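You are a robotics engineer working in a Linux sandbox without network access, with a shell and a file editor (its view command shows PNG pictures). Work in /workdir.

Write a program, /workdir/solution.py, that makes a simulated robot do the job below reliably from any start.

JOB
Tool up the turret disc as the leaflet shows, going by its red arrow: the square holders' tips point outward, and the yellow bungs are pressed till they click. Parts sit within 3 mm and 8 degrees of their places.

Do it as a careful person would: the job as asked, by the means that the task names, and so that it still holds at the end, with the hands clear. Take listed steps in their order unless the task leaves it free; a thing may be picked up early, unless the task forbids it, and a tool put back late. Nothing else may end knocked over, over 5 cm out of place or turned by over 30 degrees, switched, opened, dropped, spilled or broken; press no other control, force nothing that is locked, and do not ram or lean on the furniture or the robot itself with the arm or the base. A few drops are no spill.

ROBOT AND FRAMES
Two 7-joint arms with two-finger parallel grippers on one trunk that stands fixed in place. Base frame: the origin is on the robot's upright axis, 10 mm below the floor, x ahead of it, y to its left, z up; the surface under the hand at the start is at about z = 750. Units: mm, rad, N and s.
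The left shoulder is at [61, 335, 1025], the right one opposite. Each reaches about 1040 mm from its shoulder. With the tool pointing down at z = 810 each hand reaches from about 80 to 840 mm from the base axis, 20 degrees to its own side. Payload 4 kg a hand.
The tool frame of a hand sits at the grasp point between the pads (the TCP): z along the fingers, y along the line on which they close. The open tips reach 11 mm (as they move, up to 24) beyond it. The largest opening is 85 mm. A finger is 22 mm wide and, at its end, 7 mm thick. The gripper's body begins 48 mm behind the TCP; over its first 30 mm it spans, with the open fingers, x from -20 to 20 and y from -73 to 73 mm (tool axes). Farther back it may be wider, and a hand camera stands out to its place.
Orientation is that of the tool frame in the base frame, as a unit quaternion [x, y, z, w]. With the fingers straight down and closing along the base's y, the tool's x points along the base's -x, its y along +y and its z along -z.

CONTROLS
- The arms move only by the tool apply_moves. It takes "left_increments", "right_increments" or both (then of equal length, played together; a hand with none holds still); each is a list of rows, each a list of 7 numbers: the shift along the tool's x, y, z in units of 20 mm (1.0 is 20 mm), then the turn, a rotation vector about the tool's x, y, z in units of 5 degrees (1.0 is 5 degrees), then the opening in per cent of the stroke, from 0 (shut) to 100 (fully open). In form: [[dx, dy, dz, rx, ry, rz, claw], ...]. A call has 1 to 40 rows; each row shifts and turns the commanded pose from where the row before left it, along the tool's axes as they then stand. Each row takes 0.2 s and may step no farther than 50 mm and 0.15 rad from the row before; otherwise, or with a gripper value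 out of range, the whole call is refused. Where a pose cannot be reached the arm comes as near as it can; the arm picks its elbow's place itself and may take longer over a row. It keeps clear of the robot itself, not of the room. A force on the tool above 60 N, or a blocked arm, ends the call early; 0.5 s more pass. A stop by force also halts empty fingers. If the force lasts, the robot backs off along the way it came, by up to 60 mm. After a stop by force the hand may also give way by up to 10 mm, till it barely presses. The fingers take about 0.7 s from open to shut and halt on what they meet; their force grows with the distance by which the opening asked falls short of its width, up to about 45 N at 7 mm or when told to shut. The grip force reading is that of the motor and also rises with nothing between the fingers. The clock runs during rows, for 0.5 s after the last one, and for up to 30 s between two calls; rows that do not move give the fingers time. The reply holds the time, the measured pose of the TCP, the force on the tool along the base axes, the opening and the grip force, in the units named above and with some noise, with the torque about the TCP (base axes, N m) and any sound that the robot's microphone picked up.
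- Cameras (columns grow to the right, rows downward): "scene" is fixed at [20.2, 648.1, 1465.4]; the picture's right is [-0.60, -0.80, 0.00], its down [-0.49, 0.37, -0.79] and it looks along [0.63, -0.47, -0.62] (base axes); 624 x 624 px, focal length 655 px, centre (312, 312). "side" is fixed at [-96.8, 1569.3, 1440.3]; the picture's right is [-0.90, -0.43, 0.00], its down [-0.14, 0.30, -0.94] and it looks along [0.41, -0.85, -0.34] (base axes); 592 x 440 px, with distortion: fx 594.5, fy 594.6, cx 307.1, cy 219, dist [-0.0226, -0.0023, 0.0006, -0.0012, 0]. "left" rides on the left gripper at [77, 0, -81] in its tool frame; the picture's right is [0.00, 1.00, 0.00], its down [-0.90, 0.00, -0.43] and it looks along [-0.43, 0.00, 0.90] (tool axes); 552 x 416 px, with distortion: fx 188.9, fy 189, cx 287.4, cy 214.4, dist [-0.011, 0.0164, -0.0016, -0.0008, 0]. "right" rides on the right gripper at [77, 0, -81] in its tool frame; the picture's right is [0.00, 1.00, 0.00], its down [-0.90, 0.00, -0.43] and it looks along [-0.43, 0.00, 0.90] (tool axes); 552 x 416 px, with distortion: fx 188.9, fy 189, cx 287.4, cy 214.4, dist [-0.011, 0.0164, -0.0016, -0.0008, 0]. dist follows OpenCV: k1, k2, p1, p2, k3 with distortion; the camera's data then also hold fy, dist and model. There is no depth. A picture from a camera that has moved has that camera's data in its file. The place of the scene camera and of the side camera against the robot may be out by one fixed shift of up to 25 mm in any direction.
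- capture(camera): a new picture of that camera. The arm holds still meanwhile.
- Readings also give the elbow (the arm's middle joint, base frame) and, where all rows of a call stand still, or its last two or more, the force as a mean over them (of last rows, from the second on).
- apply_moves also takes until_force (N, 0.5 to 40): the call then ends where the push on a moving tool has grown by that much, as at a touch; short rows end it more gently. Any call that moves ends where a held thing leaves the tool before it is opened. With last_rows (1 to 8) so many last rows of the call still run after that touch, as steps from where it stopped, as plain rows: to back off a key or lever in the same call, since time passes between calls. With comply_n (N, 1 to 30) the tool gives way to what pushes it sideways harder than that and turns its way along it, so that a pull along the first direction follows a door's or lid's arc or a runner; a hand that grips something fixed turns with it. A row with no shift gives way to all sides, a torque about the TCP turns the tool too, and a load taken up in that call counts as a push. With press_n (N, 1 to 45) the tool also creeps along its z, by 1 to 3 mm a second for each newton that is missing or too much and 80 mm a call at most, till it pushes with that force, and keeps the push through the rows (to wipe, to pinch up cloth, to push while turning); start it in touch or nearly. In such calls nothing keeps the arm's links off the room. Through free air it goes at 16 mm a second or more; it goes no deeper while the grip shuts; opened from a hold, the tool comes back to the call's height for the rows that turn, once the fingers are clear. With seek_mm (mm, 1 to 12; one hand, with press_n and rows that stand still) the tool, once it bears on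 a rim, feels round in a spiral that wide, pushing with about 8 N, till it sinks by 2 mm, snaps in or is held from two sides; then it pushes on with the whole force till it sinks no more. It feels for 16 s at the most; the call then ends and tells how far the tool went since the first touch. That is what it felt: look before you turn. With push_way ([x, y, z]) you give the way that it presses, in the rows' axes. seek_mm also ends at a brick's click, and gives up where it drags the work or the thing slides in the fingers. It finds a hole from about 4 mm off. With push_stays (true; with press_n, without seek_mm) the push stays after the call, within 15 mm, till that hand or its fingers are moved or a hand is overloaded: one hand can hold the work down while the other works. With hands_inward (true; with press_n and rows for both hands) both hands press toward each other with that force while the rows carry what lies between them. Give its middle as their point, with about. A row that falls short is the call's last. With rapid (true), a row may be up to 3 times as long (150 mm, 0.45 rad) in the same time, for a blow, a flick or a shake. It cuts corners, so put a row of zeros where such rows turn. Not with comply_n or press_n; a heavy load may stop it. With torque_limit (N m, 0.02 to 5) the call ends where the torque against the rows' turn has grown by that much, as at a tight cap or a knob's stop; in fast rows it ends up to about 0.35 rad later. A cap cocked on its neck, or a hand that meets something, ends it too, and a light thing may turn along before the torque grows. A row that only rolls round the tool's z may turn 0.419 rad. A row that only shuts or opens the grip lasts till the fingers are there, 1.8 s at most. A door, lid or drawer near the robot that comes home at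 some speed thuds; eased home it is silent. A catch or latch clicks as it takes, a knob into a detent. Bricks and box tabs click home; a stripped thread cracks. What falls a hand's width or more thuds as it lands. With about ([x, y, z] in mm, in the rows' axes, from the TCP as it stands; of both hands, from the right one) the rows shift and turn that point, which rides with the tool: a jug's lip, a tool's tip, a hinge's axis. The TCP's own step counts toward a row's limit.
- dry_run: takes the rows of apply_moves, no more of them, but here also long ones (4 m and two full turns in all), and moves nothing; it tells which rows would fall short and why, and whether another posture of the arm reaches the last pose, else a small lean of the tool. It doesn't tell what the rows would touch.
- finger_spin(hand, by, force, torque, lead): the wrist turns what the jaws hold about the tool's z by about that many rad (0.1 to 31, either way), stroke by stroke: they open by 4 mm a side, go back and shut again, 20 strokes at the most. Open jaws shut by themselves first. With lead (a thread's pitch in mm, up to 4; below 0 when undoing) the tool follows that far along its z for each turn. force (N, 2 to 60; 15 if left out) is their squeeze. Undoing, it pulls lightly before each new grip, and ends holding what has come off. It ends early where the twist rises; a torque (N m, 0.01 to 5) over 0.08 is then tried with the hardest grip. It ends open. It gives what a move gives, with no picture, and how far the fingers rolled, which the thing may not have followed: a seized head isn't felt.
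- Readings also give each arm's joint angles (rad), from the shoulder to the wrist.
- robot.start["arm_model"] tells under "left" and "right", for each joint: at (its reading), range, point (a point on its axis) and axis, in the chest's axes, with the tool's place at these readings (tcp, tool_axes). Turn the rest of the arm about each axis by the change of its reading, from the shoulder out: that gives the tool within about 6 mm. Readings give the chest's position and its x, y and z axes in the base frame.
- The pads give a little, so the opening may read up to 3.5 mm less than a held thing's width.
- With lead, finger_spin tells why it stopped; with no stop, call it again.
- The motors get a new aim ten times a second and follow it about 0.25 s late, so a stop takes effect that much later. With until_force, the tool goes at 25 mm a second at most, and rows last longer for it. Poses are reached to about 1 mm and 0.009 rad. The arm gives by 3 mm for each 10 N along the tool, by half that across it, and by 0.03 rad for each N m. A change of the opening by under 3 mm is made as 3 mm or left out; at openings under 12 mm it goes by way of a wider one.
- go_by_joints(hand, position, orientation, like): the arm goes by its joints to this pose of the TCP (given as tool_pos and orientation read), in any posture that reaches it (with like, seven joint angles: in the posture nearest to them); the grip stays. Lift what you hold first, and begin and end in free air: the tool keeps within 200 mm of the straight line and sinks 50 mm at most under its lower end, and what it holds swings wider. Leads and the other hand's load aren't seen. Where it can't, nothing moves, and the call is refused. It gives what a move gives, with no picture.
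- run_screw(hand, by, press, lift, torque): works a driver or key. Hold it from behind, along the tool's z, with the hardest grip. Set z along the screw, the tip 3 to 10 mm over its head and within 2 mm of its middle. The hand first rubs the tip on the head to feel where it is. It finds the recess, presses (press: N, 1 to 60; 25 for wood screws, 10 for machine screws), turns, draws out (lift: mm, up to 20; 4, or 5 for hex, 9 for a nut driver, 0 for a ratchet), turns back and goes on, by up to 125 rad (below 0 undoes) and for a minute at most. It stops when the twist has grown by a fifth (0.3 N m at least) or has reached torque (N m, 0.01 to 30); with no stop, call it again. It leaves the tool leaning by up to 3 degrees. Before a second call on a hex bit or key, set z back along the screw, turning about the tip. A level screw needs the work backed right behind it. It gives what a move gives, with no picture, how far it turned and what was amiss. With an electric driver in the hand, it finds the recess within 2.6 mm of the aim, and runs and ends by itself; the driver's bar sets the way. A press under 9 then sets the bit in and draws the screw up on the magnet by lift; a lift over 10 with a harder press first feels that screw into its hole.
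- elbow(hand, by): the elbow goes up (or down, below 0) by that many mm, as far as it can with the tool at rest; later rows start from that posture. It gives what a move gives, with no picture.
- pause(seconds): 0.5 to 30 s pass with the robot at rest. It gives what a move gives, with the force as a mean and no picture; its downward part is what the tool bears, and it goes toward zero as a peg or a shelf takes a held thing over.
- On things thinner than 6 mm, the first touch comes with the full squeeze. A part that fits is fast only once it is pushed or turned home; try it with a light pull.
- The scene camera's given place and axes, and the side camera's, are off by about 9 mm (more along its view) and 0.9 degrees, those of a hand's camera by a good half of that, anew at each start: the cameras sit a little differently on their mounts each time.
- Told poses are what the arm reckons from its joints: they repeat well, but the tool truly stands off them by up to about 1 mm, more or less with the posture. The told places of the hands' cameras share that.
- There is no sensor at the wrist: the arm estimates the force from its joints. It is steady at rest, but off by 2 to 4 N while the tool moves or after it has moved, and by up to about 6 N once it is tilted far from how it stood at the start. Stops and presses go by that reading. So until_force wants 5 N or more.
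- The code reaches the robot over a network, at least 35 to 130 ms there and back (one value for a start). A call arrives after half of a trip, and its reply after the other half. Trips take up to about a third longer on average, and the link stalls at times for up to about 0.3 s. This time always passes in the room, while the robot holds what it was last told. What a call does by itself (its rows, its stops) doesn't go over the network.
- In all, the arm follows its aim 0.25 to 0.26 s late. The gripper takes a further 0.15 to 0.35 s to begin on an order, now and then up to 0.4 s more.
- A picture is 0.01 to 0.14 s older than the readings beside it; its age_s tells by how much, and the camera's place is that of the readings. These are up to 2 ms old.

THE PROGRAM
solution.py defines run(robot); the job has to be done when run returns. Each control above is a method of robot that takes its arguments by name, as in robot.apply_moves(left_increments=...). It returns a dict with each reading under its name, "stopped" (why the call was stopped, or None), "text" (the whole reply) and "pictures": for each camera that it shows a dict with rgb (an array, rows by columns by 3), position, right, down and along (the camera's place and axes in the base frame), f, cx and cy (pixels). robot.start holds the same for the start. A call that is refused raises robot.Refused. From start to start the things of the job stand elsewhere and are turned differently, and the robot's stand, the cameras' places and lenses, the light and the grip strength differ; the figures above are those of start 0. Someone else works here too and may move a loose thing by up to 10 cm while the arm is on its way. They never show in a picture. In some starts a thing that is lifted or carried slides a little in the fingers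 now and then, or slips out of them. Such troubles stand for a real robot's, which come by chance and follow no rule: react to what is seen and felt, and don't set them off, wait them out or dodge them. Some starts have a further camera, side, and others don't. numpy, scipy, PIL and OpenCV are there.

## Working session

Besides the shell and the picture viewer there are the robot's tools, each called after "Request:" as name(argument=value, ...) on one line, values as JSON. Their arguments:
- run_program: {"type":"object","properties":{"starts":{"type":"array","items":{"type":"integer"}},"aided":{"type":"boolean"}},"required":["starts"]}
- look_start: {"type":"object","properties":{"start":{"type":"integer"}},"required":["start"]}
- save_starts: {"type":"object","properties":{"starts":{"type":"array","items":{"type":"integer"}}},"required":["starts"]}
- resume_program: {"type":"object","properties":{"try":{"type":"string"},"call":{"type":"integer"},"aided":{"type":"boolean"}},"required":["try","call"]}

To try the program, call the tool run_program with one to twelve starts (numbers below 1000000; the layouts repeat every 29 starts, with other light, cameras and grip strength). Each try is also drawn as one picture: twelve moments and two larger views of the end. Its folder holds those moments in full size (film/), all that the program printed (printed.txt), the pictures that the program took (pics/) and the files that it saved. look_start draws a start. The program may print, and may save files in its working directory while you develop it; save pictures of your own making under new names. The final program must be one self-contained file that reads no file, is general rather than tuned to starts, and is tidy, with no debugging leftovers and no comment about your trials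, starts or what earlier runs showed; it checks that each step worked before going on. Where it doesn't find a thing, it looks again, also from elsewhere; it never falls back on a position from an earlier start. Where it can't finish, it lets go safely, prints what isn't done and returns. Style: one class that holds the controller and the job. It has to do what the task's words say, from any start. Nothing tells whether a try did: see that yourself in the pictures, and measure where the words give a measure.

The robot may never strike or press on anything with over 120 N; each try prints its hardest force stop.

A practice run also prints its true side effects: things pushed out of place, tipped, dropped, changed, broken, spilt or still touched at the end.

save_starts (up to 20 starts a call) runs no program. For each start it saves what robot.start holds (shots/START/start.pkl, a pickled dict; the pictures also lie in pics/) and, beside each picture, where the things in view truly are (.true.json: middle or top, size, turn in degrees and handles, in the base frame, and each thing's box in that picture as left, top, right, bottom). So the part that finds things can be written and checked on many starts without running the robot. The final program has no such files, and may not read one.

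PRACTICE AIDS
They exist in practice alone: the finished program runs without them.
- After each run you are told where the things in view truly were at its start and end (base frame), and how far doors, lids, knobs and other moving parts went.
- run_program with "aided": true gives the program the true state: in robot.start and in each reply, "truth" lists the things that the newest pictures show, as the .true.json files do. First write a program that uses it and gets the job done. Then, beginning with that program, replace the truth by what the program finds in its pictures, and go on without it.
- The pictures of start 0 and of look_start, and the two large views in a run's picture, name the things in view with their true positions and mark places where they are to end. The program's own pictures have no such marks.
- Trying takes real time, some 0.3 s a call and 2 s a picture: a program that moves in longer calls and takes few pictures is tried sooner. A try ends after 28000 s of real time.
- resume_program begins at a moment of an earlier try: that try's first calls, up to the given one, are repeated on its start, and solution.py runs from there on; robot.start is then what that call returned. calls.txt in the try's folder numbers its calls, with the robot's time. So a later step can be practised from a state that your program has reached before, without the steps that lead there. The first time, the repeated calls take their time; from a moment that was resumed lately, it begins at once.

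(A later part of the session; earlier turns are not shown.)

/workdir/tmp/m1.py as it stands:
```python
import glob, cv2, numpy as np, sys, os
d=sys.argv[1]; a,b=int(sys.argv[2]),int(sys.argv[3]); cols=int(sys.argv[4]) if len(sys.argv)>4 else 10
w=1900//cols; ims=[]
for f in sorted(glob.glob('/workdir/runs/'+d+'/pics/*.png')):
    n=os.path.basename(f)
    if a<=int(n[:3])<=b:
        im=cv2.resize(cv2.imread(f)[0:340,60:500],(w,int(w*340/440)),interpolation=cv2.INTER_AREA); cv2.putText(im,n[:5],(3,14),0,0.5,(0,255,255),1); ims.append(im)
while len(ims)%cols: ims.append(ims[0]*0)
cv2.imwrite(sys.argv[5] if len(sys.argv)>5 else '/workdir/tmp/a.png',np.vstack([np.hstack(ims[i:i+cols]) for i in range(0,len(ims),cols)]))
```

```bash
cd /workdir && sed -n 1105,1150p solution.py && sed -n 1405,1746p solution.py
```

```text
        floor = np.maximum(self.relief[-1][self.relief_cells(points)], self.bench + unseen)
        return np.max(floor - points[..., 2], axis=1)

    def park(self, hand):
        if self.parked != hand:
            spot = self.arm[hand].shoulder + 400 * bearing(0.7 if hand == "left" else -0.7) - 25 * UP
            self.cross(hand, self.hold(hand, spot, -UP, 0.0))
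            self.parked = hand

    def route(self, hand, goal, opening):
        """Poses that lead to the goal over all things, and no higher than they ask."""
        stride = 2 if self.held else 4
        tools = np.array([self.aim[hand], *self.sweep(hand, self.aim[hand], goal, stride)])
        apart = np.maximum(np.abs(np.subtract.outer(range(len(tools)), range(len(tools)))) - stride / 2, 0)
        for _ in range(2):
            heights = np.max(tools[:, 2, 3] + self.shortfall(tools, opening) - 10 * apart, axis=1)
            tools = np.array([self.lifted(hand, tool, height) for tool, height in zip(tools, heights)])
        up, down = ([self.lifted(hand, end, height) for height in np.arange(end[2, 3], top[2, 3] - 0.1, 10 * stride)]
                    for end, top in ((self.aim[hand], tools[0]), (goal, tools[-1])))
        corners = [*up, *tools[::stride], *down[::-1]]
        return [tool for here, there in zip(corners, corners[1:]) for tool in self.line(here, there, 44.0)]

    def cross(self, hand, goal, opening=None):
        """Takes the hand over all things to the goal. Tells whether it got there."""
        reply = self.drive(hand, self.route(hand, goal, max(opening or 0, self.width(hand))), opening)
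        if not reply["stopped"] and 5 < distance(goal, self.tool(hand)) < 30:
            self.slide(hand, goal)
        miss = distance(goal, self.tool(hand))
        self.tidy_arm(hand)
        return miss < 10

    def travel(self, hand, goal, opening=None):
        """Crosses to the goal with the other hand out of the way."""
        self.park(HANDS[hand == "left"])
        return self.cross(hand, goal, opening)

    def nearest_hand(self, point):
        return min(self.hands, key=lambda hand: np.linalg.norm(point - self.arm[hand].shoulder))

    def look_from(self, hand, goal):
        """A list with the view from this pose, or from as far above it as is safe; empty if it is out of reach."""
        for _ in range(2):
            goal = self.lifted(hand, goal, goal[2, 3] + self.shortfall(goal[None], 0)[0])
        if not self.reachable(hand, goal, 0.04) or goal[2, 2] > -0.5:
            return []
        self.travel(hand, goal, 0)

    # -------------------------------------------------------------- handling

    def sight(self, kind, place, view, others, free, ways=()):
        """Fits a thing near the given place in one view; also farther off, along these ways, if that fits better."""
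        self.screen([view], others)
        fit = self.refine(kind, place, [view], np.array(free))
        if ways and fit.match < 0.55:
            place = self.climb(kind, place[None], [view], (3, 2, 2, 1.2, 1.2, 0.6), ways)[0]
            wide = self.refine(kind, place, [view], np.isin(range(6), ways) * np.repeat((3, 0.1), 3))
            if wide.match > fit.match + (0 if wide.score > fit.score + 0.12 else 0.3):
                return wide
        return fit

    def rise(self, hand, by):
        return self.slide(hand, raised(self.aim[hand], by), 10.0)

    def holding(self):
        """Whether the part is still between the fingers. If it has gone, it is given time to come to rest."""
        if self.held and (self.held.slipped or self.width(self.held.hand) < self.held.width - 5):
            self.note(self.robot.pause(seconds=4))
            if self.width(self.held.hand) > 3:
                self.set_aside()
            self.held, self.stale = None, True
        return self.held is not None

    def release(self):
        hand = self.held.hand
        self.drive(hand, [], grasps(self.held.kind).opening, rest=4)
        self.held = None
        self.rise(hand, 60)

    def pick(self, plan, misses):
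        """Looks at the part from just above it, takes it and lifts it. Tells whether the hand has it."""
        hand, part, form = plan.hand, plan.part, SHAPES[plan.part.kind]
        opening, tool = grasps(part.kind).opening, plan.start @ plan.grasp
        gap = carry(part.pose, form.corners)[:, 2].max() + 20 - carry(tool, hand_skin(opening)[0])[:, 2].min()
        self.map_heights()
        arrived = self.travel(hand, raised(tool, gap), opening)
        part.sure = False
        if not arrived:
            return False
        spins = not form.round or abs(part.pose[2, 2]) < 0.99
        error, least = (0.4, 0.3) if part.kind in TOOLS else (0.8, 0.45)
        fit = self.sight(part.kind, plan.start, self.look(hand), self.things(part),
                         [error, error, 0, 0, 0, 0.04 * error * spins], (0, 1, 5)[:2 + spins])
        if fit.match < least * (1 - misses / 3):
            return False
        tool = fit.pose @ plan.grasp
        if self.slide(hand, tool, 5.0, until_force=12)["stopped"] and (self.tool(hand) - tool)[2, 3] > 3:
            self.slide(hand, raised(tool, gap))
            return False
        self.drive(hand, [], 0, rest=4)
        miss = (inverse(self.tool(hand)) @ tool)[:3, 3] * (1, 0, 1)
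        self.held = Record(kind=part.kind, hand=hand, pose=pose(miss) @ inverse(plan.grasp), width=plan.width,
                           slipped=False)
        if not -3.5 < self.width(hand) - plan.width < 2.5:
            self.release()
            return False
        self.forget(part)
        self.lift(hand)
        return self.holding()

    def lift(self, hand):
        """Lifts the gripped part, after drawing it out if it lies partly under the disc."""
        middle, place = self.disc[:3, 3], self.tool(hand) @ self.held.pose
        points = carry(place, SHAPES[self.held.kind].skin) - middle
        under = DISC_RADIUS + 2 - np.linalg.norm(points[:, :2], axis=1).min()
        if under > 0 and points[:, 2].max() < -25:
            way = unit((self.tool(hand)[:3, 3] - middle) * (1, 1, 0))
            self.slide(hand, pose((1.3 * under + 3) * way) @ self.aim[hand], 5.0)
        self.map_heights()
        self.rise(hand, np.clip(self.shortfall(self.aim[hand][None], self.held.width)[0], 15, 45))

    def bring(self, plan, height):
        """Carries the part to this height over its goal. Returns a view from there, or None if it didn't get there."""
        arrived = self.travel(plan.hand, raised(plan.goal @ inverse(self.held.pose), height))
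        if self.holding() and not arrived:
            self.set_aside()
        if not self.held:
            return None
        view = self.look(plan.hand)
        self.held.pose = inverse(view.tool) @ self.between_pads(view, plan)
        return view

    def between_pads(self, view, plan):
        """The pose of the held part: as it was taken, unless the view shows that it has slid down."""
        kind, place, play = self.held.kind, view.tool @ self.held.pose, np.array([1, 0, 1.5, 0, 0.015, 0])
        axes = np.column_stack([np.cross(view.tool[:3, 1], place[:3, 2]), view.tool[:3, 1], place[:3, 2]])
        self.screen([view], self.things())
        fit = self.refine(kind, place, [view], play * (0.3 if plan.start[2, 2] > 0.99 else 0.7), axes)
        ups = np.unique(np.linspace(UP, place[:3, :3] @ plan.start[2, :3], 4).round(1), axis=0)
        slid = max((self.refine(kind, pose(-way * unit(up)) @ place, [view], play, axes)
                    for up in ups for way in np.arange(3, SLIDE * SHAPES[kind].height + 4, 3)),
                   key=lambda fit: fit.match + 2 * fit.score)
        if slid.match > fit.match and slid.score > fit.score + 0.2:
            fit = slid
        return fit.pose if fit.match > 0.3 else place

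    def lower(self, goal):
        """Lowers the held part till it meets the bench, and lets go."""
        hand, tool = self.held.hand, goal @ inverse(self.held.pose)
        self.slide(hand, raised(tool, 20), 10.0)
        self.slide(hand, raised(tool, -4), 2.0, until_force=6)
        self.loose.append(Record(kind=self.held.kind, pose=goal, level=True, sure=False))
        self.release()

    def set_aside(self):
        """Puts down on a bare spot what the hand holds, as nearly at rest as the grip allows."""
        held = self.held
        part = Record(kind=held.kind, pose=self.tool(held.hand) @ held.pose)
        spots = pose(self.clearings(held.hand, part)[:, None], np.outer(circle(24), UP)).reshape(-1, 4, 4)
        lowest = carry(part.pose, SHAPES[held.kind].corners)[:, 2].min()
        goals = spots @ pose(-np.append(centre(part)[:2], lowest)) @ part.pose
        tools = goals @ inverse(held.pose)
        goal = goals[np.argmin(np.minimum(self.strain(held.hand, tools, 40), 9)
                               + self.crowding(raised(tools, 5), grasps(held.kind).opening, held.width))]
        self.travel(held.hand, raised(goal @ inverse(held.pose), 30))
        self.lower(goal)

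    def press(self, hand, forces, **options):
        """Presses straight down with one force after the other till it clicks. Tells whether it did."""
        way = (-self.tool(hand)[2, :3]).tolist()
        return any("snap" in self.drive(hand, [], rest=8, press_n=force, push_way=way, **options)["text"]
                   for force in forces)

    def insert(self, seat):
        """Lowers the held part into its seat, feeling for the hole if it meets the rim.

        Tells whether it is in the hole, and whether it was felt or heard to go home."""
        hand, kind = self.held.hand, self.held.kind
        tool, depth = seat @ inverse(self.held.pose), SEATS[kind][1] - SEATS[kind][2]
        forces = CLICK_FORCES if kind == "bung" else (18,)

        def short():
            return (self.tool(hand) - tool)[2, 3]

        def home(clicked):
            return clicked if kind == "bung" else short() < 2.5

        for spiral, height in ((4, 16), (7, 8), (11, 8)):
            self.slide(hand, raised(tool, depth + height), 10.0)
            if not self.holding():
                break
            clicked = "snap" in self.slide(hand, raised(tool, -5), 3.0, until_force=9)["text"]
            if not self.holding():
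                break
            entered = short() < depth - 1.5 or kind == "bung"
            if home(clicked) or entered and home(self.press(hand, forces[:1], comply_n=2)):
                return True, True
            inside = short() < min(depth - 2, 12)
            if not inside:
                clicked = self.press(hand, (12,), seek_mm=spiral)
                inside = clicked or short() < depth - 3 or "sank" in self.state["text"]
            if inside and self.holding():
                return True, home(clicked) or home(self.press(hand, forces, comply_n=2))
        return False, False

    def seat_part(self, plan):
        """Takes the held part to its station, and checks that it sits there."""
        hand, kind, station = plan.hand, plan.part.kind, plan.station
        taker, mouth, foot = SEATS[kind]
        view = self.bring(plan, mouth - foot + 36)
        if not view:
            return
        others = [thing for thing in self.things(self.seated.get((taker, station))) if thing.kind != "disc"]
        place = self.seat(taker, station)
        fit = self.sight(taker, place, view, [*others, Record(kind=kind, pose=view.tool @ self.held.pose)],
                         [0.5, 0.5, 0, 0, 0, 0])
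        inside, home = self.insert(pose((fit.pose - place)[:3, 3] * ramp(fit.match, 0.3, 0.8)) @ plan.goal)
        if not self.holding():
            return
        if not inside:
            self.set_aside()
            self.stale = True
            return
        self.release()
        fit = self.sight(kind, plan.goal, self.look(hand), self.things(), [0.4, 0.4, 1, 0, 0, 0.1 * (kind in SQUARES)])
        if home and fit.match > 0.2 and self.in_place(fit, station):
            self.count(kind, station)
        else:
            self.loose.append(Record(kind=kind, pose=fit.pose, level=True, sure=False))

    def press_home(self, part):
        """Presses on a bung's top with the shut fingers. Tells whether a click was heard."""
        spins, pitches = lattice(circle(12), np.linspace(-0.6, 0.6, 9)).T
        tools = (pose(carry(part.pose, SHAPES[part.kind].height * UP)[0]) @ facing(spins, pitches)
                 @ pose(np.outer(np.sign(pitches.round(2)), (-0.7 * PAD, 0, 0)) - tip_reach(0) * UP))
        hand = self.nearest_hand(centre(part))
        self.map_heights(but=part)
        costs = self.strain(hand, tools, 30) + self.crowding(tools, 0, 0)
        self.map_heights()
        if np.isinf(costs.min()) or not self.travel(hand, raised(tools[costs.argmin()], 20), 0):
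            return False
        clicked = "snap" in self.slide(hand, raised(tools[costs.argmin()], -12), 3.0, until_force=8)["text"]
        clicked = clicked or self.press(hand, CLICK_FORCES, comply_n=2)
        self.rise(hand, 60)
        return clicked

    def shove(self, part):
        """Pushes a part that can't be gripped toward the open. Tells whether there was a way to."""
        plan = self.plan_shove(part)
        if not plan:
            return False
        above = raised(plan.tool, np.clip(self.shortfall(plan.tool[None], 0)[0], 20, 50))
        if self.travel(plan.hand, above, 0) and not self.slide(plan.hand, plan.tool, 5.0, until_force=10)["stopped"]:
            self.slide(plan.hand, pose((plan.length + 8) * plan.way) @ plan.tool, 3.0, until_force=10)
            part.pose = pose((self.tool(plan.hand) - plan.tool)[:3, 3] * (0.8, 0.8, 0)) @ part.pose
            self.slide(plan.hand, pose(-5 * plan.way) @ self.aim[plan.hand], 3.0)
        self.rise(plan.hand, 40)
        part.sure = False
        return True

    # -------------------------------------------------------------- the job

    def count(self, kind, station):
        self.seated[kind, station] = Record(kind=kind, pose=self.seat(kind, station), level=True, sure=True)

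    def in_place(self, part, station, aside=2.5, proud=2.0, turn=0.09):
        """Whether a part sits in a station within these limits."""
        miss = inverse(self.seat(part.kind, station)) @ part.pose
        return (np.linalg.norm(miss[:2, 3]) < aside and abs(miss[2, 3]) < proud and miss[2, 2] > np.cos(turn)
                and (SHAPES[part.kind].round or miss[0, 0] > np.cos(turn)))

    def settle(self, part, station):
        """Whether a part that already stands in its hole is home there. A bung is pressed once more for that."""
        if part.kind == "bung" and self.in_place(part, station, 5, 9, 0.35):
            part.sure = self.press_home(part) or self.in_place(part, station)
            return part.sure
        return self.in_place(part, station)

    def sure_parts(self, kind):
        """The loose parts of this kind whose poses are certain, after as much looking as that takes."""
        for pitch in (0.0, 0.5, -0.5, None):
            for part in [] if self.stale else [*self.loose, *self.doubts]:
                if not part.sure and part.kind in self.missing():
                    self.inspect(part)
            if pitch is None or not (self.stale or kind in self.missing()):
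                return [part for part in self.loose if part.kind == kind and part.sure]
            self.survey(pitch)

    def grip_cost(self, part):
        self.map_heights(but=part)
        plans = [self.plan(hand, part, self.alike(part.kind, part.pose)) for hand in self.hands]
        return min((plan.cost for plan in plans if plan), default=np.inf)

    def neighbours(self, part, place, within):
        return [other for other in self.loose
                if other.sure and other is not part and distance(other.pose, place) < within]

    def walled_in(self, plan):
        """The plan that moves aside a part which would be hard to grip after the given plan, or None."""
        for part in self.neighbours(plan.part, plan.goal, 140 if plan.station else 0):
            self.count(plan.part.kind, plan.station)
            later = self.grip_cost(part)
            del self.seated[plan.part.kind, plan.station]
            if later > 3.5 and later > self.grip_cost(part) + 1.5:
                return self.next_move(part, None)
        return None

    def make_room(self, part):
        """The plan that moves aside a neighbour which keeps the fingers from a part, or None."""
        for other in self.neighbours(part, part.pose, 110):
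            self.forget(other)
            helps = np.isfinite(self.grip_cost(part))
            self.loose.append(other)
            if helps and other.kind not in TOOLS and (plan := self.next_move(other, None)):
                return plan
        return None

    def on_disc(self, part):
        points = carry(inverse(self.disc) @ part.pose, SHAPES[part.kind].corners)
        return np.any((np.linalg.norm(points[:, :2], axis=1) < DISC_RADIUS) & (points[:, 2] > -1))

    def do_step(self, kind, station):
        """Gets a part of this kind into its station, in as many moves as that takes."""
        misses = 0
        for _ in range(16):
            parts = self.sure_parts(kind)
            parts = [part for part in parts if self.on_disc(part)][:1] or parts
            if not parts:
                return
            if self.settle(parts[0], station):
                self.forget(parts[0])
                self.count(kind, station)
                return
            moves = [self.next_move(part, station) for part in parts]
            plan = min(filter(None, moves), key=lambda plan: plan.cost, default=None) or self.make_room(parts[0])
            if not plan or misses == 3:
                misses = 0
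                if self.shove(plan.part if plan else parts[0]):
                    continue
            if not plan:
                return
            plan = self.walled_in(plan) or plan
            misses = 0 if self.pick(plan, misses) else misses + 1
            if self.held and plan.station:
                self.seat_part(plan)
            elif self.held and self.bring(plan, 30):
                self.lower(plan.goal)
            self.map_heights()
            if (kind, station) in self.seated:
                return

    def check_tips(self):
        """Sets a square holder again if the later work has turned its tip aside."""
        for (kind, station), part in list(self.seated.items()):
            if kind in SQUARES:
                views = self.look_closely(part)
                self.screen(views, self.things(part))
                turns = part.pose @ pose(turn=np.outer(circle(72), UP))
                fit = self.refine(kind, turns[self.rate(kind, turns, views)[0].argmax()], views,
                                  np.array([0.5, 0.5, 0.5, 0, 0, 0.1]))
                if not self.in_place(fit, station):
                    del self.seated[kind, station]
                    self.loose.append(Record(kind=kind, pose=fit.pose, level=True, sure=False))
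                    self.do_step(kind, station)

    def work(self):
        """Does the leaflet's steps in their order, clears the hands and tells what is left undone."""
        try:
            for hand in HANDS:
                self.tidy_arm(hand)
            self.get_bearings()
            for kind, station in STEPS:
                if SEATS[kind][0] == "station" or (SEATS[kind][0], station) in self.seated:
                    self.do_step(kind, station)
            self.check_tips()
        except (RuntimeError, self.robot.Refused) as trouble:
            print("Stopped:", trouble)
            self.aim = {hand: self.tool(hand) for hand in HANDS}
            if self.held:
                self.set_aside()
        for hand in HANDS:
            self.park(hand)
        for kind, station in STEPS:
            if (kind, station) not in self.seated:
                print(f"Not done: the {kind} of station {station} is not in place.")


def run(robot):
    TurretJob(robot).work()
```

```bash
cd /workdir && python tmp/m1.py 031_start409 259 292 5 tmp/a.png; ls runs/031_start409 runs/031_start409/film; sed -n 445,515p solution.py
```

```text
runs/031_start409:
calls.txt
film
film.png
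pics
printed.txt
solution.py

runs/031_start409/film:
00_0s.png
01_44s.png
02_85s.png
03_107s.png
04_170s.png
05_241s.png
06_344s.png
07_490s.png
08_685s.png
09_836s.png
10_980s.png
11_1146s.png
        return tools[self.reachable(hand, tools, slack).argmax()]

    def note(self, reply):
        """Takes in the readings of a reply."""
        self.state.update(reply)
        if self.held and "left the tool" in reply["text"]:
            self.held.slipped = True
        for hand, arm in self.arm.items():
            bias = arm.anchor @ pose(*np.split(arm.offsets @ self.screws(hand), 2))
            self.aim[hand], arm.bias = bias @ inverse(arm.bias) @ self.aim[hand], bias
        return reply

    def drive(self, hand, tools, opening=None, rest=2, **options):
        """Plays one row for each pose, then rows at rest. Returns the last reply."""
        if opening is not None:
            self.opening[hand] = float(np.clip(opening, 0, STROKE))
        claw = 100 * self.opening[hand] / STROKE
        tools = [*tools] + [tools[-1] if tools else self.aim[hand]] * rest
        while tools:
            batch, tools, rows = tools[:40], tools[40:], []
            for tool in batch:
                step = inverse(self.aim[hand]) @ tool
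                row = [*step[:3, 3] / 20, *np.degrees(turn_of(step)) / 5, claw]
                rows.append([round(float(value), 6) for value in row])
                self.aim[hand] = tool
            reply = self.note(self.robot.apply_moves(**{hand + "_increments": rows}, **options))
            miss = inverse(self.aim[hand]) @ self.tool(hand)
            astray = max(np.linalg.norm(miss[:3, 3]) / 1.7, np.linalg.norm(turn_of(miss)) / 0.014) > (5 if tools else 1)
            if reply["stopped"] or options or astray or "now the measured one" in reply["text"]:
                self.aim[hand] = self.tool(hand)
                break
        return reply

    @staticmethod
    def line(start, goal, step):
        """Poses on the straight way from start to goal."""
        shift, turn = goal[:3, 3] - start[:3, 3], turn_of(inverse(start) @ goal)
        count = int(max(np.linalg.norm(shift) / step, np.linalg.norm(turn) / 0.125)) + 1
        shares = np.arange(1, count + 1)[:, None] / count
        return list(pose(shares * shift) @ start @ pose(turn=shares * turn))

    def slide(self, hand, goal, step=15.0, **options):
        """Moves the tool straight to the goal."""
        if options:
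            self.aim[hand] = self.tool(hand)
        return self.drive(hand, self.line(self.aim[hand], goal, step), **options)

    def lifted(self, hand, tool, height):
        """The tool pose raised to at least this height, leaning as the arm needs it to."""
        if tool[2, 3] >= height:
            return tool
        return self.hold(hand, np.append(tool[:2, 3], height), tool[:3, 2], self.posture(hand, tool).twist, 0.04)

    def tidy_arm(self, hand):
        """Brings a sunken elbow up again, and joints that have swung through back round."""
        tool, side = self.tool(hand), -1 if hand == "left" else 1
        tool = self.hold(hand, tool[:3, 3], tool[:3, 2], np.clip(self.posture(hand, tool).twist, -2.6, 2.6))
        now = self.posture(hand, tool)
        usual = np.array([side * np.arctan2(now.level[0], -now.level[1]), LEVEL - now.lift, 0, 1.3,
                          -side * now.roll, now.bend, -side * now.twist])
        sag = now.elbow[2] - self.state[hand + "_elbow"][2]
        with suppress(self.robot.Refused):
            if (np.abs(usual - self.state[hand + "_joint angles"]).max() > 1.4
                    and tool[2, 3] > self.arm[hand].shoulder[2] - 80):
                self.note(self.robot.go_by_joints(hand=hand, position=tool[:3, 3].tolist(), like=usual.tolist(),
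                                                  orientation=Rotation.from_matrix(tool[:3, :3]).as_quat().tolist()))
                self.aim[hand] = self.tool(hand)
            elif sag > 25:
                self.note(self.robot.elbow(hand=hand, by=float(sag - 8)))

    # -------------------------------------------------------------- pictures
```

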